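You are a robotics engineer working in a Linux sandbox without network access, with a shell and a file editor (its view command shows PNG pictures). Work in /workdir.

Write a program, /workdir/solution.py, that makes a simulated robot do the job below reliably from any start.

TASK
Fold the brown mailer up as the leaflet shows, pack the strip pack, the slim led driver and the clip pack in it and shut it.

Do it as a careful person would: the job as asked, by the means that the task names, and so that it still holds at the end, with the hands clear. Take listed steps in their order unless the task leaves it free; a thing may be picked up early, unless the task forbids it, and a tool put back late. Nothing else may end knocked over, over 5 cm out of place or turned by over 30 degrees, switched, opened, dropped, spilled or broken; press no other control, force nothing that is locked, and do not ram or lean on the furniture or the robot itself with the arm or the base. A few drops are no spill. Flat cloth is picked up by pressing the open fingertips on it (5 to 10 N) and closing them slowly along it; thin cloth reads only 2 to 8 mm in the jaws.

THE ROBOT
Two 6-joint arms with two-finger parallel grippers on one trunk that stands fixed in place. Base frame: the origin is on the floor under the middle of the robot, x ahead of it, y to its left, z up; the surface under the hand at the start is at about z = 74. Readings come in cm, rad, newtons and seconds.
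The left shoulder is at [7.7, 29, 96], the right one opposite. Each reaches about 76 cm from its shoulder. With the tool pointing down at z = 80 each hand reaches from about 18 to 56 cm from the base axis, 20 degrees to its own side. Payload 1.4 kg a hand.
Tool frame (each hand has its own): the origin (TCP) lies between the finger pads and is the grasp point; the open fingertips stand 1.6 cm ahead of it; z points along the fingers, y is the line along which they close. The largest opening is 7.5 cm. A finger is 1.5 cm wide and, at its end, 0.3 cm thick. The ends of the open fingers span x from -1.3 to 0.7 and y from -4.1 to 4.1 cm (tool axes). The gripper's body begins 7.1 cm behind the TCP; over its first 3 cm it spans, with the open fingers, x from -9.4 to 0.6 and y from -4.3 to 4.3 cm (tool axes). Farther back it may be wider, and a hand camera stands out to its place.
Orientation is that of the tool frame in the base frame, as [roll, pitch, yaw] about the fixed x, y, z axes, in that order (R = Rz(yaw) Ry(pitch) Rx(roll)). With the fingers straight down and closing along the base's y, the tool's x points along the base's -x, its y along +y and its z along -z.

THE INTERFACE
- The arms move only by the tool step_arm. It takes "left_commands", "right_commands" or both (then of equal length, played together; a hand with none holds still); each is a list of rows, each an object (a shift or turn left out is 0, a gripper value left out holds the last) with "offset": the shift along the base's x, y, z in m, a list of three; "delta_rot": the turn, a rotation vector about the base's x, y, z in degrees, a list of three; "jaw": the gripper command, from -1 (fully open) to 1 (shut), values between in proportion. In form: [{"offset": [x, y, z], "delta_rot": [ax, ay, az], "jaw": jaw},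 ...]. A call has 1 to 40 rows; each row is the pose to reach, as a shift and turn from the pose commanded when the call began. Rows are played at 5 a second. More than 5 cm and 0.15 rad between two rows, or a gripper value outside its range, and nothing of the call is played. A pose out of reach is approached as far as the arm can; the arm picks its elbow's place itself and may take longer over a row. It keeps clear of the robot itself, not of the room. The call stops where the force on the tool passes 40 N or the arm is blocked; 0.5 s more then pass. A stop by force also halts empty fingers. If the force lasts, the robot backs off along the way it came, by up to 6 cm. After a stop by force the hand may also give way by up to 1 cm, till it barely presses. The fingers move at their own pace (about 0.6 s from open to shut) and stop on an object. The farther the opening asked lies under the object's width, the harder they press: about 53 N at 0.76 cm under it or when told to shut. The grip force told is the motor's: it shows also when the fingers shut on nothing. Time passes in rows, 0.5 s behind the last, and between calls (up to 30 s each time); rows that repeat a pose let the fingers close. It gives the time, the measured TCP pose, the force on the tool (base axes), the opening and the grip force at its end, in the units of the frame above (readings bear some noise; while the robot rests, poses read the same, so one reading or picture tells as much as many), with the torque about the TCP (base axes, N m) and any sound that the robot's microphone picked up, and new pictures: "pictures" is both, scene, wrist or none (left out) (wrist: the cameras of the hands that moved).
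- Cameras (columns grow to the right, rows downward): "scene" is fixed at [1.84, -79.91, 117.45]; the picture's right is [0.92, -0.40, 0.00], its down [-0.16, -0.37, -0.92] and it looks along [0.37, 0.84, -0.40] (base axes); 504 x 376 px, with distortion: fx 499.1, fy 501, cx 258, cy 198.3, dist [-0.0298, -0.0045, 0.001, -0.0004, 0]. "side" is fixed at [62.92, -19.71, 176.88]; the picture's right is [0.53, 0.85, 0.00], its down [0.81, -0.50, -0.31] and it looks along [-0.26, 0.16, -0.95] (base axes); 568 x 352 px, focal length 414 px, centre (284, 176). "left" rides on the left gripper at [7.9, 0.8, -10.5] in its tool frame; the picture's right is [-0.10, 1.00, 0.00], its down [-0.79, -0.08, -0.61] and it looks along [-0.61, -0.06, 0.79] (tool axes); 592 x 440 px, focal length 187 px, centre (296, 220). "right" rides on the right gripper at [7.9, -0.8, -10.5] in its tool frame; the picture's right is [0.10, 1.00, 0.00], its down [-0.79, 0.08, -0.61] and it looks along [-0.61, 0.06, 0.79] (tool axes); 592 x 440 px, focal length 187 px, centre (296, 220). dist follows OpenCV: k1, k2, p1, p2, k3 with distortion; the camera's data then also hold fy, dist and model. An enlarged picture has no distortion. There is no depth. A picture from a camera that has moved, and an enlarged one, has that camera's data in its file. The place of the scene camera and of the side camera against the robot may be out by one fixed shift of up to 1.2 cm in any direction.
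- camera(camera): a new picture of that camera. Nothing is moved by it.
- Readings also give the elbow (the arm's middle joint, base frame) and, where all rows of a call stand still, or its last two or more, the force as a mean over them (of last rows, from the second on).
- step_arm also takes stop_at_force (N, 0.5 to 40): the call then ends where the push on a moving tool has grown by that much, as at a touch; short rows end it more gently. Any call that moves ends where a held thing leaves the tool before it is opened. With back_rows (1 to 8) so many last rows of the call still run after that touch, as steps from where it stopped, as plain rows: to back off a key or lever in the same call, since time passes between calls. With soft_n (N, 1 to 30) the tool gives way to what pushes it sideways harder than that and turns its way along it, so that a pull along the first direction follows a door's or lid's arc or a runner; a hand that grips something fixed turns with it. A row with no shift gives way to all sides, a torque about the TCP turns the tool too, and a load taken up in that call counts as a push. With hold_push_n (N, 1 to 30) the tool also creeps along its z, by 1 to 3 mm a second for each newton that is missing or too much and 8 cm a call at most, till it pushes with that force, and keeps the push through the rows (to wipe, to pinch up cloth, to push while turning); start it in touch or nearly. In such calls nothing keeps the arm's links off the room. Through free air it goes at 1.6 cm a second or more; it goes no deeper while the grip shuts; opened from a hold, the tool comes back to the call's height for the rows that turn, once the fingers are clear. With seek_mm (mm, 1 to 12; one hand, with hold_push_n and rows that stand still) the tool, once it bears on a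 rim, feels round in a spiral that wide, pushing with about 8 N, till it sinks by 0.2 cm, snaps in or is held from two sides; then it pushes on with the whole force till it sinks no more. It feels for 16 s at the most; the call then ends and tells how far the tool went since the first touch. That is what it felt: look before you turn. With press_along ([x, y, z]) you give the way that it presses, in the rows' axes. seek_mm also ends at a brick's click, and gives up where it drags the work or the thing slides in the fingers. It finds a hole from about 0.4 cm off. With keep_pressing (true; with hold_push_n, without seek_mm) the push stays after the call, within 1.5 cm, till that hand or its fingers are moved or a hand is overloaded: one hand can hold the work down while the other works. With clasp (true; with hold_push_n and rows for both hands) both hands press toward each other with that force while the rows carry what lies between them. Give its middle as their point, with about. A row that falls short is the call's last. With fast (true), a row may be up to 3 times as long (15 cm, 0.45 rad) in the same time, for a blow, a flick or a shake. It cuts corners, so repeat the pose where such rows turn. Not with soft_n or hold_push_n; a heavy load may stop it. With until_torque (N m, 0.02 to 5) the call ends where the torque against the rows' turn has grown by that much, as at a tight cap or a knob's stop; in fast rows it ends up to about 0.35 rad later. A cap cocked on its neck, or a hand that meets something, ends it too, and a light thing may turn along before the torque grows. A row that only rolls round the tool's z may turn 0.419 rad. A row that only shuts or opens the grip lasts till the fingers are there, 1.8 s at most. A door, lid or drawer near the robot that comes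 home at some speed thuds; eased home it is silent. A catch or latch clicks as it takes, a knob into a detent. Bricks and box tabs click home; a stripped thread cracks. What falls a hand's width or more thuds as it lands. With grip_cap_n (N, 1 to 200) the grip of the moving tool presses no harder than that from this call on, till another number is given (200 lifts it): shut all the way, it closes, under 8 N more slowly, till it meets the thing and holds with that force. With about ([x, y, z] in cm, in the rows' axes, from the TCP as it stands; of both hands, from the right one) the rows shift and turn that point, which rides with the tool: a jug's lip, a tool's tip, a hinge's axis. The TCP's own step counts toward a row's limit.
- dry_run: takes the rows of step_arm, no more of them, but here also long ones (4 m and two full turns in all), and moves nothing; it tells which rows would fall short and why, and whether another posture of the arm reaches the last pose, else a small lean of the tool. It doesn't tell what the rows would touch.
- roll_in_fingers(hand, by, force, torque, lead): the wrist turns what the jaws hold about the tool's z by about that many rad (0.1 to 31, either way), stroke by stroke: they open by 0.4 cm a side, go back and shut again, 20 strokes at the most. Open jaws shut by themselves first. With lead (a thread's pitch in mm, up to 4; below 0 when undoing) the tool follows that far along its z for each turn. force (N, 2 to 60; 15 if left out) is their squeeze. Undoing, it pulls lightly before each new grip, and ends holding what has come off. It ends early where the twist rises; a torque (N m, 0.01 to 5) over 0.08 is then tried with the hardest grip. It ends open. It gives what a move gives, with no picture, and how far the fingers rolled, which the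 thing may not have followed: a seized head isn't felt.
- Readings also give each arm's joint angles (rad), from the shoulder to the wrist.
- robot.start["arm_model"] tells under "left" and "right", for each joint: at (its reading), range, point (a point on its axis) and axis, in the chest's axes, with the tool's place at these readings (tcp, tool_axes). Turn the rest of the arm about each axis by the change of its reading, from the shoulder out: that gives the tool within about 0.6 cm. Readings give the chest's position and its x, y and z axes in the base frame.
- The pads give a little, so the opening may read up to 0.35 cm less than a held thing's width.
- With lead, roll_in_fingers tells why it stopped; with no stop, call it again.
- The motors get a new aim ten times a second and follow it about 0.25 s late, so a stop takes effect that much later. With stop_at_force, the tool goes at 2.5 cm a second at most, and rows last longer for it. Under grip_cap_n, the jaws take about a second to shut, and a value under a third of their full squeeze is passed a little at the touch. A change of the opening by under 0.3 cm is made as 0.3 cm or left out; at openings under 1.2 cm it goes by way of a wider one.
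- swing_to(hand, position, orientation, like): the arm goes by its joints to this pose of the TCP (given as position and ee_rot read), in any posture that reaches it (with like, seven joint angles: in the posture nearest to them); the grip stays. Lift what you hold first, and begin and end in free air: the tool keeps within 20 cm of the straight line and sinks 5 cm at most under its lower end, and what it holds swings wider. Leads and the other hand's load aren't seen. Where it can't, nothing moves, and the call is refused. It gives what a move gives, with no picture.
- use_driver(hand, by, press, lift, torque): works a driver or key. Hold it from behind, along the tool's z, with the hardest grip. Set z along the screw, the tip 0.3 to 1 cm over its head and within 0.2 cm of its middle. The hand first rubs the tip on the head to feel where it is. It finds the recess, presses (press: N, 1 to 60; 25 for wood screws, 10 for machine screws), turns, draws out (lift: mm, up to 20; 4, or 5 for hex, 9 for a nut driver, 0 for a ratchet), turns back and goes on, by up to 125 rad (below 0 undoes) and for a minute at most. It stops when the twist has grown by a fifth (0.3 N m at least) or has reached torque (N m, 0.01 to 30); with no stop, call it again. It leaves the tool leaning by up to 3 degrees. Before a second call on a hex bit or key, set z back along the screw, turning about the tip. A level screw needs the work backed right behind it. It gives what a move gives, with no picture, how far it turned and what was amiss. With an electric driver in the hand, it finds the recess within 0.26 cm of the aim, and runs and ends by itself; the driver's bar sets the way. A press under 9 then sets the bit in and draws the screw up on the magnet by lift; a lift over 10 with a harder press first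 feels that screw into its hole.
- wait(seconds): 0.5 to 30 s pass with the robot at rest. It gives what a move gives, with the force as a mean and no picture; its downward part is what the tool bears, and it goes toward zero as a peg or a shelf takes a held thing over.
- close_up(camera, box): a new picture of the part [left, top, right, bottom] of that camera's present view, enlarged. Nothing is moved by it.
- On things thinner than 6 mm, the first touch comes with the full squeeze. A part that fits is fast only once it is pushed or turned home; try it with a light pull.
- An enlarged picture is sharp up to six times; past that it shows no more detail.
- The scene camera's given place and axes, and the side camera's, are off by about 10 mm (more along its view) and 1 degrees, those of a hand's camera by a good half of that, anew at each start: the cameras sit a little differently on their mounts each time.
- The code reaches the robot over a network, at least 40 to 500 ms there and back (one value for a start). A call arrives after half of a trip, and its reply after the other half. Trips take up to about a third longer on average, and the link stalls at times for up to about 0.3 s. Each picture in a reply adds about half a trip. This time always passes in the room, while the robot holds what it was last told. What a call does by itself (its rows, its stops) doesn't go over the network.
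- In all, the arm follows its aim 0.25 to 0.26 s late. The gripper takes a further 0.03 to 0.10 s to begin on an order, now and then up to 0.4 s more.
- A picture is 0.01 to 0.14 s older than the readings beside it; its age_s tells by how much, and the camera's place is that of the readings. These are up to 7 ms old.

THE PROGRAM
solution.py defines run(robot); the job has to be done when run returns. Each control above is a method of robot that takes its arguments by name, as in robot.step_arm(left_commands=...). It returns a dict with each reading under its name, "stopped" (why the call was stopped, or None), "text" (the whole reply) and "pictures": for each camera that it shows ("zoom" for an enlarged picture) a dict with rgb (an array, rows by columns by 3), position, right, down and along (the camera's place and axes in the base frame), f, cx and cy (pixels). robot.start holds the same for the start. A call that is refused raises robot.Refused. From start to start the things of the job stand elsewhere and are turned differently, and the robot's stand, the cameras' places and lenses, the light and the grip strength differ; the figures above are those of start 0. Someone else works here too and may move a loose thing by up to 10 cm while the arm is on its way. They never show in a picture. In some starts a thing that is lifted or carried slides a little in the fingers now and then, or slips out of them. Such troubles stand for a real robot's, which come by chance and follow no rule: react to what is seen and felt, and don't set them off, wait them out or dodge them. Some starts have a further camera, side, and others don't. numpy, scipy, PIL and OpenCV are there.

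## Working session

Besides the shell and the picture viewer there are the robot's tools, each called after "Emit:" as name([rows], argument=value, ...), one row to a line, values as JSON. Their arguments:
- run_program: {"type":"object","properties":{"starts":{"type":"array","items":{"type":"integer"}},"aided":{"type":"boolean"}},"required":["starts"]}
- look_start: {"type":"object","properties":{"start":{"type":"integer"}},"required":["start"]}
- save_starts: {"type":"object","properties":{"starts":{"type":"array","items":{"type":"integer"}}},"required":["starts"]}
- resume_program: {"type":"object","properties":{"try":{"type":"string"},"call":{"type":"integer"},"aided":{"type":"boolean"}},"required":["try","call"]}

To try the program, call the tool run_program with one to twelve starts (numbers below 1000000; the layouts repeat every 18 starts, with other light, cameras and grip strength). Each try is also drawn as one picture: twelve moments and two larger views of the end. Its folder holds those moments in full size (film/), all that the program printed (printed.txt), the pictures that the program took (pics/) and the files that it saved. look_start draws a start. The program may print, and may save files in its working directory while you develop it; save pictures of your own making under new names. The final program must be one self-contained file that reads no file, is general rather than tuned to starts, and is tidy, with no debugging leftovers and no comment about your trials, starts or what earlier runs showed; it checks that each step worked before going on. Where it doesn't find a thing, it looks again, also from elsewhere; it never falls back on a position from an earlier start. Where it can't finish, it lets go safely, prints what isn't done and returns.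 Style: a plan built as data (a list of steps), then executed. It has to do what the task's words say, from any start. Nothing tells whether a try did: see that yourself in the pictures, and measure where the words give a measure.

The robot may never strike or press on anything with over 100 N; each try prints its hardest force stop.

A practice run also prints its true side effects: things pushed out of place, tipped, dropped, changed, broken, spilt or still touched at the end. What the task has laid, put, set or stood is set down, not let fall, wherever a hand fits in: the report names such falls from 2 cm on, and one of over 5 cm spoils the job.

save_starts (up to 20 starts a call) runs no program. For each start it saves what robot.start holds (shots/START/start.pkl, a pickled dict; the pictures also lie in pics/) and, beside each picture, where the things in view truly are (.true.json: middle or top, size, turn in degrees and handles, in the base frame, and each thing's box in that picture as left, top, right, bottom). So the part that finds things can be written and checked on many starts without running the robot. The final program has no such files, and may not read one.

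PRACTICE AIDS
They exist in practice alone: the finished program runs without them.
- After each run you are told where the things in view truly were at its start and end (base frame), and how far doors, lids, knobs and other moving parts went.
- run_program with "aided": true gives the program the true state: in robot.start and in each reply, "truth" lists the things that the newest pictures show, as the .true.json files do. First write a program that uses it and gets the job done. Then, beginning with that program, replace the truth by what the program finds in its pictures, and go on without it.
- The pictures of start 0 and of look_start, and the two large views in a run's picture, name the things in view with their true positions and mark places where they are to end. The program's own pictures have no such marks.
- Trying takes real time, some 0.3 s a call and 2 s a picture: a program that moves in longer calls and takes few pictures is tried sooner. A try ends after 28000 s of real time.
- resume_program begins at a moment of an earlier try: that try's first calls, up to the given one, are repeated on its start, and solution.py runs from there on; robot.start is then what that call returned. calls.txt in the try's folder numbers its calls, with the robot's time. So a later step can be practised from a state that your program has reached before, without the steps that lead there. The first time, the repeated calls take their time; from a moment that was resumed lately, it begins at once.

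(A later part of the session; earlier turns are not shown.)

Emit:
run_program(starts=[360000,540001,720002,180003,900004,450005,630006,270007,810008,90009,990010,333011])

```text
start 360000: the program ran to its end; ended at 771 s after 396 calls; force stops 0; side effects: none; picture: runs/110_start360000/film.png
truly, at the start (base frame, cm): brown mailer middle [33.6, -1.9, 74.1], turned -111.0 degrees; strip pack middle [27.7, -34.5, 74.8], turned 35.0 degrees; brown mailer inside top [34.0, -2.0, 74.3], turned -111.0 degrees; slim led driver middle [47.8, 38.8, 74.9], turned -11.0 degrees; clip pack middle [51.9, 13.1, 74.8], turned -64.0 degrees; brown mailer right outer wall middle [28.9, -14.2, 74.1], turned to -0.0 degrees (shut 90.0, open 0.0); brown mailer left inner wall middle [40.8, 17.3, 74.1], turned to 0.0 degrees (shut 90.0, open 0.0); brown mailer left wall top middle [39.6, 13.9, 74.1], turned to 0.0 degrees (shut 90.0, open 0.0); brown mailer right back ear middle [37.8, -16.4, 74.1], turned to 0.0 degrees (shut 90.0, open 0.0); brown mailer right wall top middle [27.6, -17.7, 74.1], turned to 0.0 degrees (shut 90.0, open 0.0); brown mailer back wall middle [42.3, -5.1, 74.1], turned to -0.0 degrees (shut 90.0, open 0.0); brown mailer right front ear middle [20.8, -10.0, 74.1], turned to -0.0 degrees (shut 90.0, open 0.0); brown mailer left outer wall middle [38.3, 10.5, 74.1], turned to -0.0 degrees (shut 90.0, open 0.0); brown mailer left front ear middle [29.3, 12.7, 74.1], turned to -0.0 degrees (shut 90.0, open 0.0); brown mailer front wall middle [25.0, 1.4, 74.1], turned to 0.0 degrees (shut 90.0, open 0.0); brown mailer right inner wall middle [26.3, -21.1, 74.1], turned to 0.0 degrees (shut 90.0, open 0.0)
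truly, at the end (base frame, cm): brown mailer middle [39.9, 0.1, 74.1], turned -88.0 degrees; strip pack middle [36.7, -0.4, 75.1], turned 96.0 degrees; brown mailer inside top [40.3, 0.1, 74.3], turned -88.0 degrees; clip pack middle [42.2, -4.4, 75.1], turned 2.0 degrees; brown mailer right wall top middle [40.3, -9.5, 80.8], turned to 91.8 degrees (shut 90.0, open 0.0); brown mailer left wall top middle [39.6, 9.6, 80.8], turned to 92.0 degrees (shut 90.0, open 0.0); brown mailer right front ear middle [37.0, -9.6, 77.4], turned to 89.5 degrees (shut 90.0, open 0.0); brown mailer left front ear middle [36.3, 9.4, 77.4], turned to 89.5 degrees (shut 90.0, open 0.0); brown mailer right outer wall middle [40.3, -9.8, 77.5], turned to 89.6 degrees (shut 90.0, open 0.0); brown mailer left outer wall middle [39.5, 9.9, 77.5], turned to 89.6 degrees (shut 90.0, open 0.0); brown mailer right lid wing middle [40.3, -8.1, 78.2], turned to 102.9 degrees (shut 90.0, open 0.0); brown mailer left lid wing middle [39.7, 8.3, 78.2], turned to 99.9 degrees (shut 90.0, open 0.0); brown mailer right inner wall middle [40.3, -9.1, 77.5], turned to 87.6 degrees (shut 90.0, open 0.0); brown mailer left inner wall middle [39.6, 9.2, 77.5], turned to 87.4 degrees (shut 90.0, open 0.0); brown mailer left back ear middle [42.8, 9.7, 77.3], turned to 89.5 degrees (shut 90.0, open 0.0); brown mailer lid middle [39.9, 0.1, 80.6], turned to 91.2 degrees (shut 90.0, open 0.0)
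truly, parts that move: brown mailer right outer wall turns from 90 (shut) to 0 (open) degrees: -0 at the start, -0.1 to 90.4 on the way, 89.6 at the end; brown mailer left inner wall turns from 90 (shut) to 0 (open) degrees: 0 at the start, 0 to 109.3 on the way, 87.4 at the end; brown mailer left wall top turns from 90 (shut) to 0 (open) degrees: 0 at the start, 0 to 99.7 on the way, 92 at the end; brown mailer right back ear turns from 90 (shut) to 0 (open) degrees: 0 at the start, -78.8 to 172 on the way, 89.5 at the end; brown mailer right wall top turns from 90 (shut) to 0 (open) degrees: 0 at the start, 0 to 98.9 on the way, 91.8 at the end; brown mailer back wall turns from 90 (shut) to 0 (open) degrees: -0 at the start, -0 to 162.3 on the way, 91.1 at the end; brown mailer right front ear turns from 90 (shut) to 0 (open) degrees: -0 at the start, -0 to 172 on the way, 89.5 at the end; brown mailer left outer wall turns from 90 (shut) to 0 (open) degrees: -0 at the start, -0 to 90.4 on the way, 89.6 at the end

start 540001: the program ran to its end; ended at 687 s after 417 calls; force stops 0; side effects: none; picture: runs/110_start540001/film.png
truly, at the start (base frame, cm): brown mailer middle [30.1, -14.0, 74.1], turned -104.0 degrees; strip pack middle [37.5, -46.3, 74.8], turned 55.0 degrees; brown mailer inside top [30.5, -14.1, 74.3], turned -104.0 degrees; slim led driver middle [35.8, 26.4, 74.9], turned -6.0 degrees; clip pack middle [61.2, 10.2, 74.8], turned 31.0 degrees; brown mailer left inner wall middle [35.0, 5.9, 74.1], turned to 0.0 degrees (shut 90.0, open 0.0); brown mailer left wall top middle [34.1, 2.4, 74.1], turned to 0.0 degrees (shut 90.0, open 0.0); brown mailer left outer wall middle [33.2, -1.2, 74.1], turned to -0.0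 degrees (shut 90.0, open 0.0); brown mailer left front ear middle [24.1, -0.1, 74.1], turned to -0.0 degrees (shut 90.0, open 0.0); brown mailer left back ear middle [41.8, -4.4, 74.1], turned to 0.0 degrees (shut 90.0, open 0.0); brown mailer right outer wall middle [27.0, -26.8, 74.1], turned to -0.0 degrees (shut 90.0, open 0.0); brown mailer front wall middle [21.2, -11.8, 74.1], turned to 0.0 degrees (shut 90.0, open 0.0); brown mailer back wall middle [39.1, -16.2, 74.1], turned to -0.0 degrees (shut 90.0, open 0.0); brown mailer right front ear middle [18.4, -23.7, 74.1], turned to -0.0 degrees (shut 90.0, open 0.0); brown mailer right back ear middle [36.1, -28.0, 74.1], turned to 0.0 degrees (shut 90.0, open 0.0); brown mailer right wall top middle [26.1, -30.4, 74.1], turned to 0.0 degrees (shut 90.0, open 0.0)
truly, at the end (base frame, cm): brown mailer middle [40.0, 0.3, 74.1], turned -87.0 degrees; strip pack middle [36.9, 0.1, 75.1], turned 94.0 degrees; brown mailer inside top [40.4, 0.3, 74.3], turned -87.0 degrees; clip pack middle [42.3, -4.0, 75.1], turned 3.0 degrees; brown mailer left wall top middle [39.6, 9.8, 80.8], turned to 92.9 degrees (shut 90.0, open 0.0); brown mailer right wall top middle [40.5, -9.2, 80.8], turned to 92.2 degrees (shut 90.0, open 0.0); brown mailer right front ear middle [37.2, -9.4, 77.4], turned to 89.5 degrees (shut 90.0, open 0.0); brown mailer left front ear middle [36.3, 9.6, 77.4], turned to 89.5 degrees (shut 90.0, open 0.0); brown mailer left outer wall middle [39.6, 10.1, 77.5], turned to 89.6 degrees (shut 90.0, open 0.0); brown mailer right outer wall middle [40.5, -9.5, 77.5], turned to 89.6 degrees (shut 90.0, open 0.0); brown mailer left lid wing middle [39.7, 8.6, 78.2], turned to 99.1 degrees (shut 90.0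, open 0.0); brown mailer right lid wing middle [40.5, -7.8, 78.2], turned to 102.9 degrees (shut 90.0, open 0.0); brown mailer left inner wall middle [39.6, 9.4, 77.5], turned to 86.5 degrees (shut 90.0, open 0.0); brown mailer right inner wall middle [40.5, -8.8, 77.5], turned to 87.2 degrees (shut 90.0, open 0.0); brown mailer left back ear middle [42.8, 10.0, 77.3], turned to 89.5 degrees (shut 90.0, open 0.0); brown mailer right back ear middle [43.7, -9.0, 77.3], turned to 89.5 degrees (shut 90.0, open 0.0)
truly, parts that move: brown mailer left inner wall turns from 90 (shut) to 0 (open) degrees: 0 at the start, 0 to 108.5 on the way, 86.5 at the end; brown mailer left wall top turns from 90 (shut) to 0 (open) degrees: 0 at the start, 0 to 98.5 on the way, 92.9 at the end; brown mailer left outer wall turns from 90 (shut) to 0 (open) degrees: -0 at the start, -0 to 90.4 on the way, 89.6 at the end; brown mailer left front ear turns from 90 (shut) to 0 (open) degrees: -0 at the start, -0 to 172 on the way, 89.5 at the end; brown mailer left back ear turns from 90 (shut) to 0 (open) degrees: 0 at the start, -78.8 to 172 on the way, 89.5 at the end; brown mailer right outer wall turns from 90 (shut) to 0 (open) degrees: -0 at the start, -0.1 to 90.4 on the way, 89.6 at the end; brown mailer front wall turns from 90 (shut) to 0 (open) degrees: 0 at the start, 0 to 90.2 on the way, 89.2 at the end; brown mailer back wall turns from 90 (shut) to 0 (open) degrees: -0 at the start, -0.2 to 162.1 on the way, 91.1 at the end

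start 720002: the program ran to its end; ended at 700 s after 371 calls; force stops 0; side effects: none; picture: runs/110_start720002/film.png
truly, at the start (base frame, cm): brown mailer middle [36.3, 6.1, 74.1], turned -97.0 degrees; strip pack middle [26.1, -25.4, 74.8], turned -113.0 degrees; brown mailer inside top [36.7, 6.0, 74.3], turned -97.0 degrees; slim led driver middle [41.6, 39.9, 74.9], turned -89.0 degrees; clip pack middle [58.9, 34.8, 74.8], turned 174.0 degrees; brown mailer right front ear middle [25.9, -4.9, 74.1], turned to -0.0 degrees (shut 90.0, open 0.0); brown mailer left front ear middle [28.7, 19.2, 74.1], turned to -0.0 degrees (shut 90.0, open 0.0); brown mailer right outer wall middle [34.8, -7.0, 74.1], turned to -0.0 degrees (shut 90.0, open 0.0); brown mailer left wall top middle [38.3, 22.8, 74.1], turned to 0.0 degrees (shut 90.0, open 0.0); brown mailer left inner wall middle [38.7, 26.4, 74.1], turned to 0.0 degrees (shut 90.0, open 0.0); brown mailer right wall top middle [34.4, -10.7, 74.1], turned to 0.0 degrees (shut 90.0, open 0.0); brown mailer left outer wall middle [37.8, 19.2, 74.1], turned to -0.0 degrees (shut 90.0, open 0.0); brown mailer front wall middle [27.2, 7.1, 74.1], turned to 0.0 degrees (shut 90.0, open 0.0); brown mailer right inner wall middle [33.9, -14.3, 74.1], turned to 0.0 degrees (shut 90.0, open 0.0); brown mailer right back ear middle [44.0, -7.0, 74.1], turned to 0.0 degrees (shut 90.0, open 0.0); brown mailer left back ear middle [46.8, 17.1, 74.1], turned to 0.0 degrees (shut 90.0, open 0.0)
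truly, at the end (base frame, cm): brown mailer middle [41.5, -0.1, 74.1], turned -86.0 degrees; strip pack middle [38.3, -0.6, 75.1], turned -86.0 degrees; brown mailer inside top [41.9, 0.0, 74.3], turned -86.0 degrees; slim led driver middle [44.1, 2.4, 75.2], turned 96.0 degrees; clip pack middle [43.8, -4.5, 75.1], turned -175.0 degrees; brown mailer left wall top middle [40.8, 9.4, 80.8], turned to 91.7 degrees (shut 90.0, open 0.0); brown mailer right wall top middle [42.2, -9.6, 80.8], turned to 91.4 degrees (shut 90.0, open 0.0); brown mailer left front ear middle [37.5, 9.1, 77.4], turned to 89.5 degrees (shut 90.0, open 0.0); brown mailer right front ear middle [38.9, -9.8, 77.4], turned to 89.5 degrees (shut 90.0, open 0.0); brown mailer left outer wall middle [40.7, 9.7, 77.5], turned to 89.6 degrees (shut 90.0, open 0.0); brown mailer right outer wall middle [42.3, -9.9, 77.5], turned to 89.6 degrees (shut 90.0, open 0.0); brown mailer left lid wing middle [40.9, 8.2, 78.2], turned to 100.1 degrees (shut 90.0, open 0.0); brown mailer left inner wall middle [40.8, 9.0, 77.5], turned to 87.7 degrees (shut 90.0, open 0.0); brown mailer right lid wing middle [42.2, -8.2, 78.2], turned to 103.0 degrees (shut 90.0, open 0.0); brown mailer right inner wall middle [42.2, -9.2, 77.5], turned to 88.0 degrees (shut 90.0, open 0.0); brown mailer left back ear middle [43.9, 9.7, 77.3], turned to 89.5 degrees (shut 90.0, open 0.0)
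truly, parts that move: brown mailer right front ear turns from 90 (shut) to 0 (open) degrees: -0 at the start, -0 to 172 on the way, 89.5 at the end; brown mailer left front ear turns from 90 (shut) to 0 (open) degrees: -0 at the start, -0 to 172 on the way, 89.5 at the end; brown mailer right outer wall turns from 90 (shut) to 0 (open) degrees: -0 at the start, -0 to 90.4 on the way, 89.6 at the end; brown mailer left wall top turns from 90 (shut) to 0 (open) degrees: 0 at the start, 0 to 99.7 on the way, 91.7 at the end; brown mailer left inner wall turns from 90 (shut) to 0 (open) degrees: 0 at the start, 0 to 106.8 on the way, 87.7 at the end; brown mailer right wall top turns from 90 (shut) to 0 (open) degrees: 0 at the start, 0 to 98.9 on the way, 91.4 at the end; brown mailer left outer wall turns from 90 (shut) to 0 (open) degrees: -0 at the start, -0 to 90.4 on the way, 89.6 at the end; brown mailer front wall turns from 90 (shut) to 0 (open) degrees: 0 at the start, 0 to 90.7 on the way, 89.2 at the end

start 180003: the program ran to its end; ended at 656 s after 378 calls; force stops 0; side effects: none; picture: runs/110_start180003/film.png
truly, at the start (base frame, cm): brown mailer middle [26.8, -10.4, 74.1], turned -112.0 degrees; strip pack middle [27.2, -47.9, 74.8], turned 175.0 degrees; brown mailer inside top [27.2, -10.5, 74.3], turned -112.0 degrees; slim led driver middle [25.6, 18.3, 74.9], turned 8.0 degrees; clip pack middle [52.5, -0.6, 74.8], turned -145.0 degrees; brown mailer left outer wall middle [31.8, 1.8, 74.1], turned to -0.0 degrees (shut 90.0, open 0.0); brown mailer left front ear middle [22.9, 4.3, 74.1], turned to -0.0 degrees (shut 90.0, open 0.0); brown mailer left wall top middle [33.2, 5.2, 74.1], turned to 0.0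 degrees (shut 90.0, open 0.0); brown mailer left inner wall middle [34.6, 8.6, 74.1], turned to 0.0 degrees (shut 90.0, open 0.0); brown mailer right back ear middle [30.6, -25.1, 74.1], turned to 0.0 degrees (shut 90.0, open 0.0); brown mailer left back ear middle [39.8, -2.6, 74.1], turned to 0.0 degrees (shut 90.0, open 0.0); brown mailer front wall middle [18.3, -6.9, 74.1], turned to 0.0 degrees (shut 90.0, open 0.0); brown mailer right lid wing middle [39.6, -27.7, 74.1], turned to 0.0 degrees (shut 90.0, open 0.0); brown mailer right outer wall middle [21.8, -22.6, 74.1], turned to -0.0 degrees (shut 90.0, open 0.0); brown mailer right wall top middle [20.4, -26.0, 74.1], turned to 0.0 degrees (shut 90.0, open 0.0); brown mailer back wall middle [35.4, -13.9, 74.1], turned to -0.0 degrees (shut 90.0, open 0.0)
truly, at the end (base frame, cm): brown mailer middle [41.8, 0.0, 74.1], turned -90.0 degrees; strip pack middle [38.8, -0.3, 75.1], turned -89.0 degrees; brown mailer inside top [42.2, 0.0, 74.3], turned -90.0 degrees; slim led driver middle [44.9, 2.3, 75.2], turned -86.0 degrees; clip pack middle [43.8, -4.5, 75.1], turned -180.0 degrees; brown mailer left wall top middle [41.8, 9.5, 80.8], turned to 91.7 degrees (shut 90.0, open 0.0); brown mailer right wall top middle [41.8, -9.5, 80.8], turned to 92.0 degrees (shut 90.0, open 0.0); brown mailer left front ear middle [38.5, 9.5, 77.4], turned to 89.5 degrees (shut 90.0, open 0.0); brown mailer left outer wall middle [41.8, 9.9, 77.5], turned to 89.6 degrees (shut 90.0, open 0.0); brown mailer right outer wall middle [41.8, -9.8, 77.5], turned to 89.6 degrees (shut 90.0, open 0.0); brown mailer left lid wing middle [41.9, 8.3, 78.2], turned to 99.5 degrees (shut 90.0, open 0.0); brown mailer left inner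 wall middle [41.8, 9.2, 77.5], turned to 87.7 degrees (shut 90.0, open 0.0); brown mailer right lid wing middle [41.9, -8.1, 78.2], turned to 102.9 degrees (shut 90.0, open 0.0); brown mailer right inner wall middle [41.8, -9.1, 77.5], turned to 87.4 degrees (shut 90.0, open 0.0); brown mailer left back ear middle [45.0, 9.5, 77.3], turned to 89.5 degrees (shut 90.0, open 0.0); brown mailer right back ear middle [45.0, -9.5, 77.3], turned to 89.5 degrees (shut 90.0, open 0.0)
truly, parts that move: brown mailer left outer wall turns from 90 (shut) to 0 (open) degrees: -0 at the start, -0 to 90.4 on the way, 89.6 at the end; brown mailer left front ear turns from 90 (shut) to 0 (open) degrees: -0 at the start, -0 to 172 on the way, 89.5 at the end; brown mailer left wall top turns from 90 (shut) to 0 (open) degrees: 0 at the start, 0 to 99.7 on the way, 91.7 at the end; brown mailer left inner wall turns from 90 (shut) to 0 (open) degrees: 0 at the start, 0 to 99.8 on the way, 87.7 at the end; brown mailer right back ear turns from 90 (shut) to 0 (open) degrees: 0 at the start, -79.2 to 172 on the way, 89.5 at the end; brown mailer left back ear turns from 90 (shut) to 0 (open) degrees: 0 at the start, -78.2 to 172 on the way, 89.5 at the end; brown mailer front wall turns from 90 (shut) to 0 (open) degrees: 0 at the start, 0 to 89.8 on the way, 89.2 at the end; brown mailer right lid wing turns from 90 (shut) to 0 (open) degrees: 0 at the start, 0 to 172 on the way, 102.9 at the end

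start 900004: the program ran to its end; ended at 812 s after 415 calls; force stops 0; side effects: none; picture: runs/110_start900004/film.png
truly, at the start (base frame, cm): brown mailer middle [27.7, 2.2, 74.1], turned -91.0 degrees; strip pack middle [37.5, -27.1, 74.8], turned -171.0 degrees; brown mailer inside top [28.1, 2.1, 74.3], turned -91.0 degrees; slim led driver middle [44.5, 20.0, 74.9], turned 38.0 degrees; clip pack middle [22.7, 30.9, 74.8], turned 17.0 degrees; brown mailer right outer wall middle [27.4, -11.0, 74.1], turned to -0.0 degrees (shut 90.0, open 0.0); brown mailer right wall top middle [27.3, -14.7, 74.1], turned to 0.0 degrees (shut 90.0, open 0.0); brown mailer right front ear middle [18.3, -9.7, 74.1], turned to -0.0 degrees (shut 90.0, open 0.0); brown mailer right inner wall middle [27.2, -18.3, 74.1], turned to 0.0 degrees (shut 90.0, open 0.0); brown mailer right back ear middle [36.5, -10.2, 74.1], turned to 0.0 degrees (shut 90.0, open 0.0); brown mailer left inner wall middle [28.2, 22.7, 74.1], turned to 0.0 degrees (shut 90.0, open 0.0); brown mailer front wall middle [18.5, 2.4, 74.1], turned to 0.0 degrees (shut 90.0, open 0.0); brown mailer left wall top middle [28.2, 19.0, 74.1], turned to 0.0 degrees (shut 90.0, open 0.0); brown mailer left outer wall middle [28.1, 15.4, 74.1], turned to -0.0 degrees (shut 90.0, open 0.0); brown mailer back wall middle [37.0, 1.9, 74.1], turned to -0.0 degrees (shut 90.0, open 0.0); brown mailer left back ear middle [37.1, 14.1, 74.1], turned to 0.0 degrees (shut 90.0, open 0.0)
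truly, at the end (base frame, cm): brown mailer middle [40.3, -0.8, 74.1], turned -87.0 degrees; strip pack middle [37.5, -1.0, 75.1], turned -88.0 degrees; slim led driver middle [43.2, 1.5, 75.2], turned -86.0 degrees; clip pack middle [42.9, -5.3, 75.1], turned 2.0 degrees; brown mailer left wall top middle [39.9, 8.7, 80.8], turned to 92.2 degrees (shut 90.0, open 0.0); brown mailer right wall top middle [40.7, -10.4, 80.8], turned to 91.7 degrees (shut 90.0, open 0.0); brown mailer left front ear middle [36.6, 8.5, 77.4], turned to 89.5 degrees (shut 90.0, open 0.0); brown mailer right front ear middle [37.4, -10.5, 77.4], turned to 89.5 degrees (shut 90.0, open 0.0); brown mailer left outer wall middle [39.9, 9.0, 77.5], turned to 89.6 degrees (shut 90.0, open 0.0); brown mailer right outer wall middle [40.8, -10.7, 77.5], turned to 89.6 degrees (shut 90.0, open 0.0); brown mailer left lid wing middle [40.0, 7.4, 78.2], turned to 99.9 degrees (shut 90.0, open 0.0); brown mailer right lid wing middle [40.8, -9.0, 78.2], turned to 103.0 degrees (shut 90.0, open 0.0); brown mailer left inner wall middle [39.9, 8.3, 77.5], turned to 87.1 degrees (shut 90.0, open 0.0); brown mailer right inner wall middle [40.7, -10.0, 77.5], turned to 87.7 degrees (shut 90.0, open 0.0); brown mailer left back ear middle [43.1, 8.8, 77.3], turned to 89.5 degrees (shut 90.0, open 0.0); brown mailer lid middle [40.3, -0.8, 80.6], turned to 91.2 degrees (shut 90.0, open 0.0)
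truly, parts that move: brown mailer right outer wall turns from 90 (shut) to 0 (open) degrees: -0 at the start, -0.1 to 90.4 on the way, 89.6 at the end; brown mailer right wall top turns from 90 (shut) to 0 (open) degrees: 0 at the start, 0 to 99.6 on the way, 91.7 at the end; brown mailer right front ear turns from 90 (shut) to 0 (open) degrees: -0 at the start, -0 to 172 on the way, 89.5 at the end; brown mailer right inner wall turns from 90 (shut) to 0 (open) degrees: 0 at the start, 0 to 105.4 on the way, 87.7 at the end; brown mailer right back ear turns from 90 (shut) to 0 (open) degrees: 0 at the start, -78.9 to 169.1 on the way, 89.5 at the end; brown mailer left inner wall turns from 90 (shut) to 0 (open) degrees: 0 at the start, 0 to 99.6 on the way, 87.1 at the end; brown mailer front wall turns from 90 (shut) to 0 (open) degrees: 0 at the start, 0 to 92.9 on the way, 89.2 at the end; brown mailer left wall top turns from 90 (shut) to 0 (open) degrees: 0 at the start, 0 to 99.4 on the way, 92.2 at the end

start 450005: the program ran to its end; ended at 778 s after 392 calls; force stops 0; side effects: none; picture: runs/110_start450005/film.png
truly, at the start (base frame, cm): brown mailer middle [41.8, -4.1, 74.1], turned -106.0 degrees; strip pack middle [42.8, -33.8, 74.8], turned 23.0 degrees; brown mailer inside top [42.2, -4.2, 74.3], turned -106.0 degrees; slim led driver middle [33.2, 26.7, 74.9], turned -162.0 degrees; clip pack middle [62.6, 29.7, 74.8], turned -39.0 degrees; brown mailer right front ear middle [29.6, -13.1, 74.1], turned to -0.0 degrees (shut 90.0, open 0.0); brown mailer left front ear middle [36.5, 10.1, 74.1], turned to -0.0 degrees (shut 90.0, open 0.0); brown mailer right outer wall middle [38.1, -16.7, 74.1], turned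 to -0.0 degrees (shut 90.0, open 0.0); brown mailer right wall top middle [37.0, -20.3, 74.1], turned to 0.0 degrees (shut 90.0, open 0.0); brown mailer right inner wall middle [36.0, -23.7, 74.1], turned to 0.0 degrees (shut 90.0, open 0.0); brown mailer front wall middle [33.0, -1.5, 74.1], turned to 0.0 degrees (shut 90.0, open 0.0); brown mailer left wall top middle [46.6, 12.1, 74.1], turned to 0.0 degrees (shut 90.0, open 0.0); brown mailer left outer wall middle [45.6, 8.6, 74.1], turned to -0.0 degrees (shut 90.0, open 0.0); brown mailer left inner wall middle [47.6, 15.6, 74.1], turned to 0.0 degrees (shut 90.0, open 0.0); brown mailer right back ear middle [47.1, -18.3, 74.1], turned to 0.0 degrees (shut 90.0, open 0.0); brown mailer back wall middle [50.7, -6.7, 74.1], turned to -0.0 degrees (shut 90.0, open 0.0)
truly, at the end (base frame, cm): brown mailer middle [41.0, -0.3, 74.1], turned -90.0 degrees; strip pack middle [37.8, -0.5, 75.1], turned 90.0 degrees; brown mailer inside top [41.4, -0.3, 74.3], turned -90.0 degrees; slim led driver middle [44.0, 2.0, 75.2], turned 93.0 degrees; clip pack middle [43.3, -4.8, 75.1], turned 1.0 degrees; brown mailer left wall top middle [40.9, 9.3, 80.8], turned to 92.7 degrees (shut 90.0, open 0.0); brown mailer right wall top middle [41.0, -9.8, 80.8], turned to 91.6 degrees (shut 90.0, open 0.0); brown mailer left front ear middle [37.6, 9.2, 77.4], turned to 89.5 degrees (shut 90.0, open 0.0); brown mailer right front ear middle [37.7, -9.8, 77.4], turned to 89.5 degrees (shut 90.0, open 0.0); brown mailer left outer wall middle [40.9, 9.6, 77.5], turned to 89.6 degrees (shut 90.0, open 0.0); brown mailer left lid wing middle [41.0, 8.0, 78.2], turned to 100.3 degrees (shut 90.0, open 0.0); brown mailer left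 inner wall middle [40.9, 8.9, 77.5], turned to 86.7 degrees (shut 90.0, open 0.0); brown mailer right outer wall middle [41.0, -10.1, 77.5], turned to 89.6 degrees (shut 90.0, open 0.0); brown mailer right lid wing middle [41.1, -8.4, 78.2], turned to 103.0 degrees (shut 90.0, open 0.0); brown mailer right inner wall middle [41.0, -9.4, 77.5], turned to 87.8 degrees (shut 90.0, open 0.0); brown mailer left back ear middle [44.1, 9.3, 77.3], turned to 89.5 degrees (shut 90.0, open 0.0)
truly, parts that move: brown mailer right front ear turns from 90 (shut) to 0 (open) degrees: -0 at the start, -0 to 172 on the way, 89.5 at the end; brown mailer left front ear turns from 90 (shut) to 0 (open) degrees: -0 at the start, -0 to 172 on the way, 89.5 at the end; brown mailer right outer wall turns from 90 (shut) to 0 (open) degrees: -0 at the start, -0.2 to 90.4 on the way, 89.6 at the end; brown mailer right wall top turns from 90 (shut) to 0 (open) degrees: 0 at the start, 0 to 99.5 on the way, 91.6 at the end; brown mailer right inner wall turns from 90 (shut) to 0 (open) degrees: 0 at the start, 0 to 109.3 on the way, 87.8 at the end; brown mailer front wall turns from 90 (shut) to 0 (open) degrees: 0 at the start, 0 to 92 on the way, 89.2 at the end; brown mailer left wall top turns from 90 (shut) to 0 (open) degrees: 0 at the start, 0 to 99.7 on the way, 92.7 at the end; brown mailer left outer wall turns from 90 (shut) to 0 (open) degrees: -0 at the start, -0 to 90.4 on the way, 89.6 at the end

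start 630006: the program ran to its end; ended at 722 s after 416 calls; force stops 0; side effects: none; picture: runs/110_start630006/film.png
truly, at the start (base frame, cm): brown mailer middle [30.6, -8.9, 74.1], turned -106.0 degrees; strip pack middle [37.5, -42.5, 74.8], turned -47.0 degrees; brown mailer inside top [31.0, -9.0, 74.3], turned -106.0 degrees; slim led driver middle [20.6, 14.5, 74.9], turned -75.0 degrees; clip pack middle [43.7, 28.5, 74.8], turned -21.0 degrees; brown mailer left front ear middle [25.3, 5.3, 74.1], turned to -0.0 degrees (shut 90.0, open 0.0); brown mailer right back ear middle [35.9, -23.1, 74.1], turned to 0.0 degrees (shut 90.0, open 0.0); brown mailer right outer wall middle [26.9, -21.6, 74.1], turned to -0.0 degrees (shut 90.0, open 0.0); brown mailer left outer wall middle [34.4, 3.7, 74.1], turned to -0.0 degrees (shut 90.0, open 0.0); brown mailer left wall top middle [35.4, 7.3, 74.1], turned to 0.0 degrees (shut 90.0, open 0.0); brown mailer right wall top middle [25.8, -25.1, 74.1], turned to 0.0 degrees (shut 90.0, open 0.0); brown mailer left inner wall middle [36.5, 10.8, 74.1], turned to 0.0 degrees (shut 90.0, open 0.0); brown mailer right inner wall middle [24.8, -28.6, 74.1], turned to 0.0 degrees (shut 90.0, open 0.0); brown mailer back wall middle [39.5, -11.5, 74.1], turned to -0.0 degrees (shut 90.0, open 0.0); brown mailer right lid wing middle [45.1, -24.9, 74.1], turned to 0.0 degrees (shut 90.0, open 0.0); brown mailer front wall middle [21.8, -6.3, 74.1], turned to 0.0 degrees (shut 90.0, open 0.0)
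truly, at the end (base frame, cm): brown mailer middle [41.3, -0.3, 74.1], turned -90.0 degrees; strip pack middle [38.2, -0.6, 75.1], turned 92.0 degrees; brown mailer inside top [41.7, -0.3, 74.3], turned -90.0 degrees; slim led driver middle [44.5, 2.0, 75.2], turned -88.0 degrees; clip pack middle [43.7, -4.6, 75.1], turned 1.0 degrees; brown mailer left wall top middle [41.3, 9.2, 80.8], turned to 92.1 degrees (shut 90.0, open 0.0); brown mailer right wall top middle [41.4, -9.8, 80.8], turned to 91.7 degrees (shut 90.0, open 0.0); brown mailer left front ear middle [38.0, 9.2, 77.4], turned to 89.5 degrees (shut 90.0, open 0.0); brown mailer right front ear middle [38.1, -9.8, 77.4], turned to 89.5 degrees (shut 90.0, open 0.0); brown mailer left outer wall middle [41.3, 9.6, 77.5], turned to 89.6 degrees (shut 90.0, open 0.0); brown mailer left lid wing middle [41.4, 8.0, 78.2], turned to 99.3 degrees (shut 90.0, open 0.0); brown mailer right outer wall middle [41.4, -10.1, 77.5], turned to 89.6 degrees (shut 90.0, open 0.0); brown mailer left inner wall middle [41.3, 8.9, 77.5], turned to 87.2 degrees (shut 90.0, open 0.0); brown mailer right lid wing middle [41.5, -8.4, 78.2], turned to 103.0 degrees (shut 90.0, open 0.0); brown mailer right inner wall middle [41.4, -9.4, 77.5], turned to 87.7 degrees (shut 90.0, open 0.0); brown mailer left back ear middle [44.5, 9.3, 77.3], turned to 89.5 degrees (shut 90.0, open 0.0)
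truly, parts that move: brown mailer left front ear turns from 90 (shut) to 0 (open) degrees: -0 at the start, -0 to 172 on the way, 89.5 at the end; brown mailer right back ear turns from 90 (shut) to 0 (open) degrees: 0 at the start, -79.2 to 171.7 on the way, 89.5 at the end; brown mailer right outer wall turns from 90 (shut) to 0 (open) degrees: -0 at the start, -0 to 90.4 on the way, 89.6 at the end; brown mailer left outer wall turns from 90 (shut) to 0 (open) degrees: -0 at the start, -0 to 90.4 on the way, 89.6 at the end; brown mailer left wall top turns from 90 (shut) to 0 (open) degrees: 0 at the start, 0 to 99.5 on the way, 92.1 at the end; brown mailer right wall top turns from 90 (shut) to 0 (open) degrees: 0 at the start, 0 to 99.5 on the way, 91.7 at the end; brown mailer left inner wall turns from 90 (shut) to 0 (open) degrees: 0 at the start, 0 to 109 on the way, 87.2 at the end; brown mailer right inner wall turns from 90 (shut) to 0 (open) degrees: 0 at the start, 0 to 108.4 on the way, 87.7 at the end

start 270007: the program ran to its end; ended at 649 s after 386 calls; force stops 0; side effects: none; picture: runs/110_start270007/film.png
truly, at the start (base frame, cm): brown mailer middle [30.9, 9.4, 74.1], turned -126.0 degrees; strip pack middle [27.1, -32.0, 74.8], turned 3.0 degrees; brown mailer inside top [31.2, 9.2, 74.3], turned -126.0 degrees; slim led driver middle [29.3, 38.0, 74.9], turned 173.0 degrees; clip pack middle [48.8, 40.5, 74.8], turned 0.0 degrees; brown mailer right outer wall middle [23.1, -1.3, 74.1], turned to -0.0 degrees (shut 90.0, open 0.0); brown mailer right back ear middle [31.2, -5.7, 74.1], turned to 0.0 degrees (shut 90.0, open 0.0); brown mailer right wall top middle [21.0, -4.3, 74.1], turned to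 0.0 degrees (shut 90.0, open 0.0); brown mailer right inner wall middle [18.9, -7.2, 74.1], turned to 0.0 degrees (shut 90.0, open 0.0); brown mailer back wall middle [38.4, 4.0, 74.1], turned to -0.0 degrees (shut 90.0, open 0.0); brown mailer right front ear middle [16.4, 4.9, 74.1], turned to -0.0 degrees (shut 90.0, open 0.0); brown mailer left front ear middle [30.6, 24.6, 74.1], turned to -0.0 degrees (shut 90.0, open 0.0); brown mailer front wall middle [23.4, 14.8, 74.1], turned to 0.0 degrees (shut 90.0, open 0.0); brown mailer right lid wing middle [39.2, -10.4, 74.1], turned to 0.0 degrees (shut 90.0, open 0.0); brown mailer lid middle [45.7, -1.3, 74.1], turned to -0.0 degrees (shut 90.0, open 0.0); brown mailer left outer wall middle [38.6, 20.1, 74.1], turned to -0.0 degrees (shut 90.0, open 0.0)
truly, at the end (base frame, cm): brown mailer middle [40.8, -0.1, 74.1], turned -88.0 degrees; strip pack middle [37.7, -0.4, 75.1], turned 93.0 degrees; slim led driver middle [43.6, 2.4, 75.2], turned 94.0 degrees; clip pack middle [43.3, -4.4, 75.1], turned 3.0 degrees; brown mailer left wall top middle [40.5, 9.4, 80.8], turned to 91.8 degrees (shut 90.0, open 0.0); brown mailer right wall top middle [41.1, -9.6, 80.9], turned to 90.3 degrees (shut 90.0, open 0.0); brown mailer left front ear middle [37.2, 9.3, 77.4], turned to 89.5 degrees (shut 90.0, open 0.0); brown mailer right front ear middle [37.8, -9.7, 77.4], turned to 89.5 degrees (shut 90.0, open 0.0); brown mailer left outer wall middle [40.5, 9.8, 77.5], turned to 89.6 degrees (shut 90.0, open 0.0); brown mailer right outer wall middle [41.1, -9.9, 77.5], turned to 89.6 degrees (shut 90.0, open 0.0); brown mailer left lid wing middle [40.6, 8.2, 78.2], turned to 98.9 degrees (shut 90.0, open 0.0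); brown mailer left inner wall middle [40.5, 9.1, 77.5], turned to 87.6 degrees (shut 90.0, open 0.0); brown mailer right lid wing middle [41.1, -8.2, 78.2], turned to 102.8 degrees (shut 90.0, open 0.0); brown mailer right inner wall middle [41.0, -9.2, 77.5], turned to 89.1 degrees (shut 90.0, open 0.0); brown mailer left back ear middle [43.7, 9.5, 77.3], turned to 89.5 degrees (shut 90.0, open 0.0); brown mailer lid middle [40.8, -0.1, 80.6], turned to 91.2 degrees (shut 90.0, open 0.0)
truly, parts that move: brown mailer right outer wall turns from 90 (shut) to 0 (open) degrees: -0 at the start, -0 to 90.4 on the way, 89.6 at the end; brown mailer right back ear turns from 90 (shut) to 0 (open) degrees: 0 at the start, -78.8 to 172 on the way, 89.5 at the end; brown mailer right wall top turns from 90 (shut) to 0 (open) degrees: 0 at the start, 0 to 99.5 on the way, 90.3 at the end; brown mailer right inner wall turns from 90 (shut) to 0 (open) degrees: 0 at the start, 0 to 109.3 on the way, 89.1 at the end; brown mailer back wall turns from 90 (shut) to 0 (open) degrees: -0 at the start, -0 to 161.3 on the way, 91.1 at the end; brown mailer right front ear turns from 90 (shut) to 0 (open) degrees: -0 at the start, -0 to 172 on the way, 89.5 at the end; brown mailer left front ear turns from 90 (shut) to 0 (open) degrees: -0 at the start, -0 to 172 on the way, 89.5 at the end; brown mailer front wall turns from 90 (shut) to 0 (open) degrees: 0 at the start, 0 to 90.2 on the way, 89.2 at the end

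start 810008: the program ran to its end; ended at 672 s after 387 calls; force stops 0; side effects: none; picture: runs/110_start810008/film.png
truly, at the start (base frame, cm): brown mailer middle [31.9, 0.2, 74.1], turned -69.0 degrees; strip pack middle [40.8, -29.8, 74.8], turned -168.0 degrees; brown mailer inside top [32.3, 0.4, 74.3], turned -69.0 degrees; slim led driver middle [35.8, 44.3, 74.9], turned -68.0 degrees; clip pack middle [57.8, 38.5, 74.8], turned 67.0 degrees; brown mailer front wall middle [23.3, -3.2, 74.1], turned to 0.0 degrees (shut 90.0, open 0.0); brown mailer right front ear middle [27.9, -14.4, 74.1], turned to -0.0 degrees (shut 90.0, open 0.0); brown mailer right outer wall middle [36.8, -12.1, 74.1], turned to -0.0 degrees (shut 90.0, open 0.0); blue plug middle [26.3, 70.8, 74.7], turned -90.0 degrees; brown mailer right wall top middle [38.1, -15.5, 74.1], turned to 0.0 degrees (shut 90.0, open 0.0); brown mailer back wall middle [40.6, 3.6, 74.1], turned to -0.0 degrees (shut 90.0, open 0.0); brown mailer left front ear middle [19.0, 8.2, 74.1], turned to -0.0 degrees (shut 90.0, open 0.0); brown mailer left outer wall middle [27.1, 12.5, 74.1], turned to -0.0 degrees (shut 90.0, open 0.0); brown mailer right back ear middle [44.9, -7.7, 74.1], turned to 0.0 degrees (shut 90.0, open 0.0); brown mailer right inner wall middle [39.4, -18.9, 74.1], turned to 0.0 degrees (shut 90.0, open 0.0); blue test lead middle [40.7, 70.7, 74.3]
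truly, at the end (base frame, cm): brown mailer middle [40.7, 0.5, 74.1], turned -89.0 degrees; brown mailer inside top [41.1, 0.5, 74.3], turned -89.0 degrees; slim led driver middle [43.7, 2.9, 75.2], turned 94.0 degrees; clip pack middle [42.8, -3.9, 75.1], turned 1.0 degrees; brown mailer left wall top middle [40.6, 10.0, 80.8], turned to 91.3 degrees (shut 90.0, open 0.0); brown mailer right wall top middle [40.8, -9.0, 80.8], turned to 90.8 degrees (shut 90.0, open 0.0); brown mailer left front ear middle [37.3, 10.0, 77.4], turned to 89.5 degrees (shut 90.0, open 0.0); brown mailer right front ear middle [37.5, -9.0, 77.4], turned to 89.5 degrees (shut 90.0, open 0.0); brown mailer left outer wall middle [40.6, 10.4, 77.5], turned to 89.6 degrees (shut 90.0, open 0.0); brown mailer right outer wall middle [40.8, -9.3, 77.5], turned to 89.6 degrees (shut 90.0, open 0.0); brown mailer left lid wing middle [40.7, 8.8, 78.2], turned to 99.4 degrees (shut 90.0, open 0.0); brown mailer left inner wall middle [40.6, 9.7, 77.5], turned to 88.1 degrees (shut 90.0, open 0.0); brown mailer right lid wing middle [40.9, -7.6, 78.2], turned to 102.9 degrees (shut 90.0, open 0.0); brown mailer right inner wall middle [40.8, -8.6, 77.5], turned to 88.6 degrees (shut 90.0, open 0.0); brown mailer left back ear middle [43.8, 10.1, 77.3], turned to 89.5 degrees (shut 90.0, open 0.0); brown mailer right back ear middle [44.0, -8.9, 77.3], turned to 89.5 degrees (shut 90.0, open 0.0)
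truly, parts that move: brown mailer front wall turns from 90 (shut) to 0 (open) degrees: 0 at the start, 0 to 89.8 on the way, 89.2 at the end; brown mailer right front ear turns from 90 (shut) to 0 (open) degrees: -0 at the start, -0 to 172 on the way, 89.5 at the end; brown mailer right outer wall turns from 90 (shut) to 0 (open) degrees: -0 at the start, -0.1 to 90.4 on the way, 89.6 at the end; brown mailer right wall top turns from 90 (shut) to 0 (open) degrees: 0 at the start, 0 to 99.7 on the way, 90.8 at the end; brown mailer back wall turns from 90 (shut) to 0 (open) degrees: -0 at the start, -0 to 161.8 on the way, 91.1 at the end; brown mailer left front ear turns from 90 (shut) to 0 (open) degrees: -0 at the start, -0 to 172 on the way, 89.5 at the end; brown mailer left outer wall turns from 90 (shut) to 0 (open) degrees: -0 at the start, -0.2 to 90.4 on the way, 89.6 at the end; brown mailer right back ear turns from 90 (shut) to 0 (open) degrees: 0 at the start, -79.5 to 171.9 on the way, 89.5 at the end

start 90009: the program ran to its end; ended at 708 s after 420 calls; force stops 0; side effects: none; picture: runs/110_start90009/film.png
truly, at the start (base frame, cm): brown mailer middle [33.1, -17.4, 74.1], turned -88.0 degrees; strip pack middle [28.7, -48.2, 74.8], turned 161.0 degrees; brown mailer inside top [33.5, -17.3, 74.3], turned -88.0 degrees; slim led driver middle [23.8, 23.4, 74.9], turned 109.0 degrees; clip pack middle [44.1, 6.8, 74.8], turned 36.0 degrees; brown mailer right wall top middle [33.7, -34.2, 74.1], turned to 0.0 degrees (shut 90.0, open 0.0); brown mailer right inner wall middle [33.8, -37.9, 74.1], turned to 0.0 degrees (shut 90.0, open 0.0); brown mailer right outer wall middle [33.6, -30.5, 74.1], turned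 to -0.0 degrees (shut 90.0, open 0.0); brown mailer left inner wall middle [32.5, 3.2, 74.1], turned to 0.0 degrees (shut 90.0, open 0.0); brown mailer left wall top middle [32.6, -0.5, 74.1], turned to 0.0 degrees (shut 90.0, open 0.0); brown mailer left front ear middle [23.7, -5.5, 74.1], turned to -0.0 degrees (shut 90.0, open 0.0); brown mailer left outer wall middle [32.7, -4.2, 74.1], turned to -0.0 degrees (shut 90.0, open 0.0); brown mailer right front ear middle [24.4, -29.8, 74.1], turned to -0.0 degrees (shut 90.0, open 0.0); brown mailer right back ear middle [42.6, -29.2, 74.1], turned to 0.0 degrees (shut 90.0, open 0.0); brown mailer left back ear middle [41.9, -5.0, 74.1], turned to 0.0 degrees (shut 90.0, open 0.0); brown mailer front wall middle [23.9, -17.6, 74.1], turned to 0.0 degrees (shut 90.0, open 0.0)
truly, at the end (base frame, cm): brown mailer middle [39.1, 0.4, 74.1], turned -90.0 degrees; strip pack middle [35.9, 0.1, 75.1], turned -87.0 degrees; brown mailer inside top [39.5, 0.4, 74.3], turned -90.0 degrees; slim led driver middle [42.0, 2.7, 75.2], turned 92.0 degrees; clip pack middle [41.2, -4.2, 75.1], turned -179.0 degrees; brown mailer left wall top middle [39.1, 9.9, 80.8], turned to 91.0 degrees (shut 90.0, open 0.0); brown mailer right wall top middle [39.1, -9.1, 80.8], turned to 91.7 degrees (shut 90.0, open 0.0); brown mailer left front ear middle [35.8, 9.9, 77.4], turned to 89.5 degrees (shut 90.0, open 0.0); brown mailer right front ear middle [35.8, -9.1, 77.4], turned to 89.5 degrees (shut 90.0, open 0.0); brown mailer left outer wall middle [39.1, 10.2, 77.5], turned to 89.6 degrees (shut 90.0, open 0.0); brown mailer left lid wing middle [39.2, 8.7, 78.2], turned to 98.7 degrees (shut 90.0, open 0.0); brown mailer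 left inner wall middle [39.1, 9.5, 77.5], turned to 88.4 degrees (shut 90.0, open 0.0); brown mailer right outer wall middle [39.1, -9.5, 77.5], turned to 89.6 degrees (shut 90.0, open 0.0); brown mailer right lid wing middle [39.2, -7.8, 78.2], turned to 103.0 degrees (shut 90.0, open 0.0); brown mailer right inner wall middle [39.1, -8.8, 77.5], turned to 87.6 degrees (shut 90.0, open 0.0); brown mailer left back ear middle [42.3, 9.9, 77.3], turned to 89.5 degrees (shut 90.0, open 0.0)
truly, parts that move: brown mailer right wall top turns from 90 (shut) to 0 (open) degrees: 0 at the start, 0 to 99.3 on the way, 91.7 at the end; brown mailer right inner wall turns from 90 (shut) to 0 (open) degrees: 0 at the start, 0 to 109.6 on the way, 87.6 at the end; brown mailer right outer wall turns from 90 (shut) to 0 (open) degrees: -0 at the start, -0 to 90.4 on the way, 89.6 at the end; brown mailer left inner wall turns from 90 (shut) to 0 (open) degrees: 0 at the start, 0 to 109 on the way, 88.4 at the end; brown mailer left wall top turns from 90 (shut) to 0 (open) degrees: 0 at the start, 0 to 98.1 on the way, 91 at the end; brown mailer left front ear turns from 90 (shut) to 0 (open) degrees: -0 at the start, -0 to 172 on the way, 89.5 at the end; brown mailer left outer wall turns from 90 (shut) to 0 (open) degrees: -0 at the start, -0.1 to 90.4 on the way, 89.6 at the end; brown mailer right front ear turns from 90 (shut) to 0 (open) degrees: -0 at the start, -0 to 172 on the way, 89.5 at the end

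start 990010: the program ran to its end; ended at 674 s after 365 calls; force stops 0; side effects: none; picture: runs/110_start990010/film.png
truly, at the start (base frame, cm): brown mailer middle [35.2, 0.4, 74.1], turned -97.0 degrees; strip pack middle [47.4, -32.2, 74.8], turned 11.0 degrees; brown mailer inside top [35.6, 0.4, 74.3], turned -97.0 degrees; slim led driver middle [47.4, 36.3, 74.9], turned 14.0 degrees; clip pack middle [45.1, 49.2, 74.8], turned -107.0 degrees; brown mailer right outer wall middle [33.7, -12.7, 74.1], turned to -0.0 degrees (shut 90.0, open 0.0); brown mailer right front ear middle [24.8, -10.6, 74.1], turned to -0.0 degrees (shut 90.0, open 0.0); brown mailer right wall top middle [33.3, -16.4, 74.1], turned to 0.0 degrees (shut 90.0, open 0.0); brown mailer front wall middle [26.1, 1.5, 74.1], turned to 0.0 degrees (shut 90.0, open 0.0); brown mailer right back ear middle [42.9, -12.7, 74.1], turned to 0.0 degrees (shut 90.0, open 0.0); brown mailer left inner wall middle [37.6, 20.8, 74.1], turned to 0.0 degrees (shut 90.0, open 0.0); brown mailer right inner wall middle [32.9, -20.0, 74.1], turned to 0.0 degrees (shut 90.0, open 0.0); brown mailer left wall top middle [37.2, 17.2, 74.1], turned to 0.0 degrees (shut 90.0, open 0.0); brown mailer back wall middle [44.5, -0.7, 74.1], turned to -0.0 degrees (shut 90.0, open 0.0); brown mailer left outer wall middle [36.8, 13.5, 74.1], turned to -0.0 degrees (shut 90.0, open 0.0); brown mailer left front ear middle [27.6, 13.5, 74.1], turned to -0.0 degrees (shut 90.0, open 0.0)
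truly, at the end (base frame, cm): brown mailer middle [40.4, 0.8, 74.1], turned -88.0 degrees; strip pack middle [37.2, 0.7, 75.1], turned 94.0 degrees; brown mailer inside top [40.8, 0.8, 74.3], turned -88.0 degrees; slim led driver middle [43.4, 3.2, 75.2], turned -86.0 degrees; clip pack middle [42.7, -3.7, 75.1], turned -178.0 degrees; brown mailer left wall top middle [40.0, 10.3, 80.8], turned to 91.6 degrees (shut 90.0, open 0.0); brown mailer right wall top middle [40.7, -8.7, 80.8], turned to 92.4 degrees (shut 90.0, open 0.0); brown mailer left front ear middle [36.7, 10.2, 77.4], turned to 89.5 degrees (shut 90.0, open 0.0); brown mailer right front ear middle [37.4, -8.8, 77.4], turned to 89.5 degrees (shut 90.0, open 0.0); brown mailer left outer wall middle [40.0, 10.7, 77.5], turned to 89.6 degrees (shut 90.0, open 0.0); brown mailer right outer wall middle [40.8, -9.0, 77.5], turned to 89.6 degrees (shut 90.0, open 0.0); brown mailer left lid wing middle [40.2, 9.1, 78.2], turned to 99.7 degrees (shut 90.0, open 0.0); brown mailer left inner wall middle [40.1, 10.0, 77.5], turned to 87.8 degrees (shut 90.0, open 0.0); brown mailer right lid wing middle [40.8, -7.3, 78.2], turned to 103.0 degrees (shut 90.0, open 0.0); brown mailer right inner wall middle [40.7, -8.3, 77.5], turned to 87.0 degrees (shut 90.0, open 0.0); brown mailer left back ear middle [43.2, 10.5, 77.3], turned to 89.5 degrees (shut 90.0, open 0.0)
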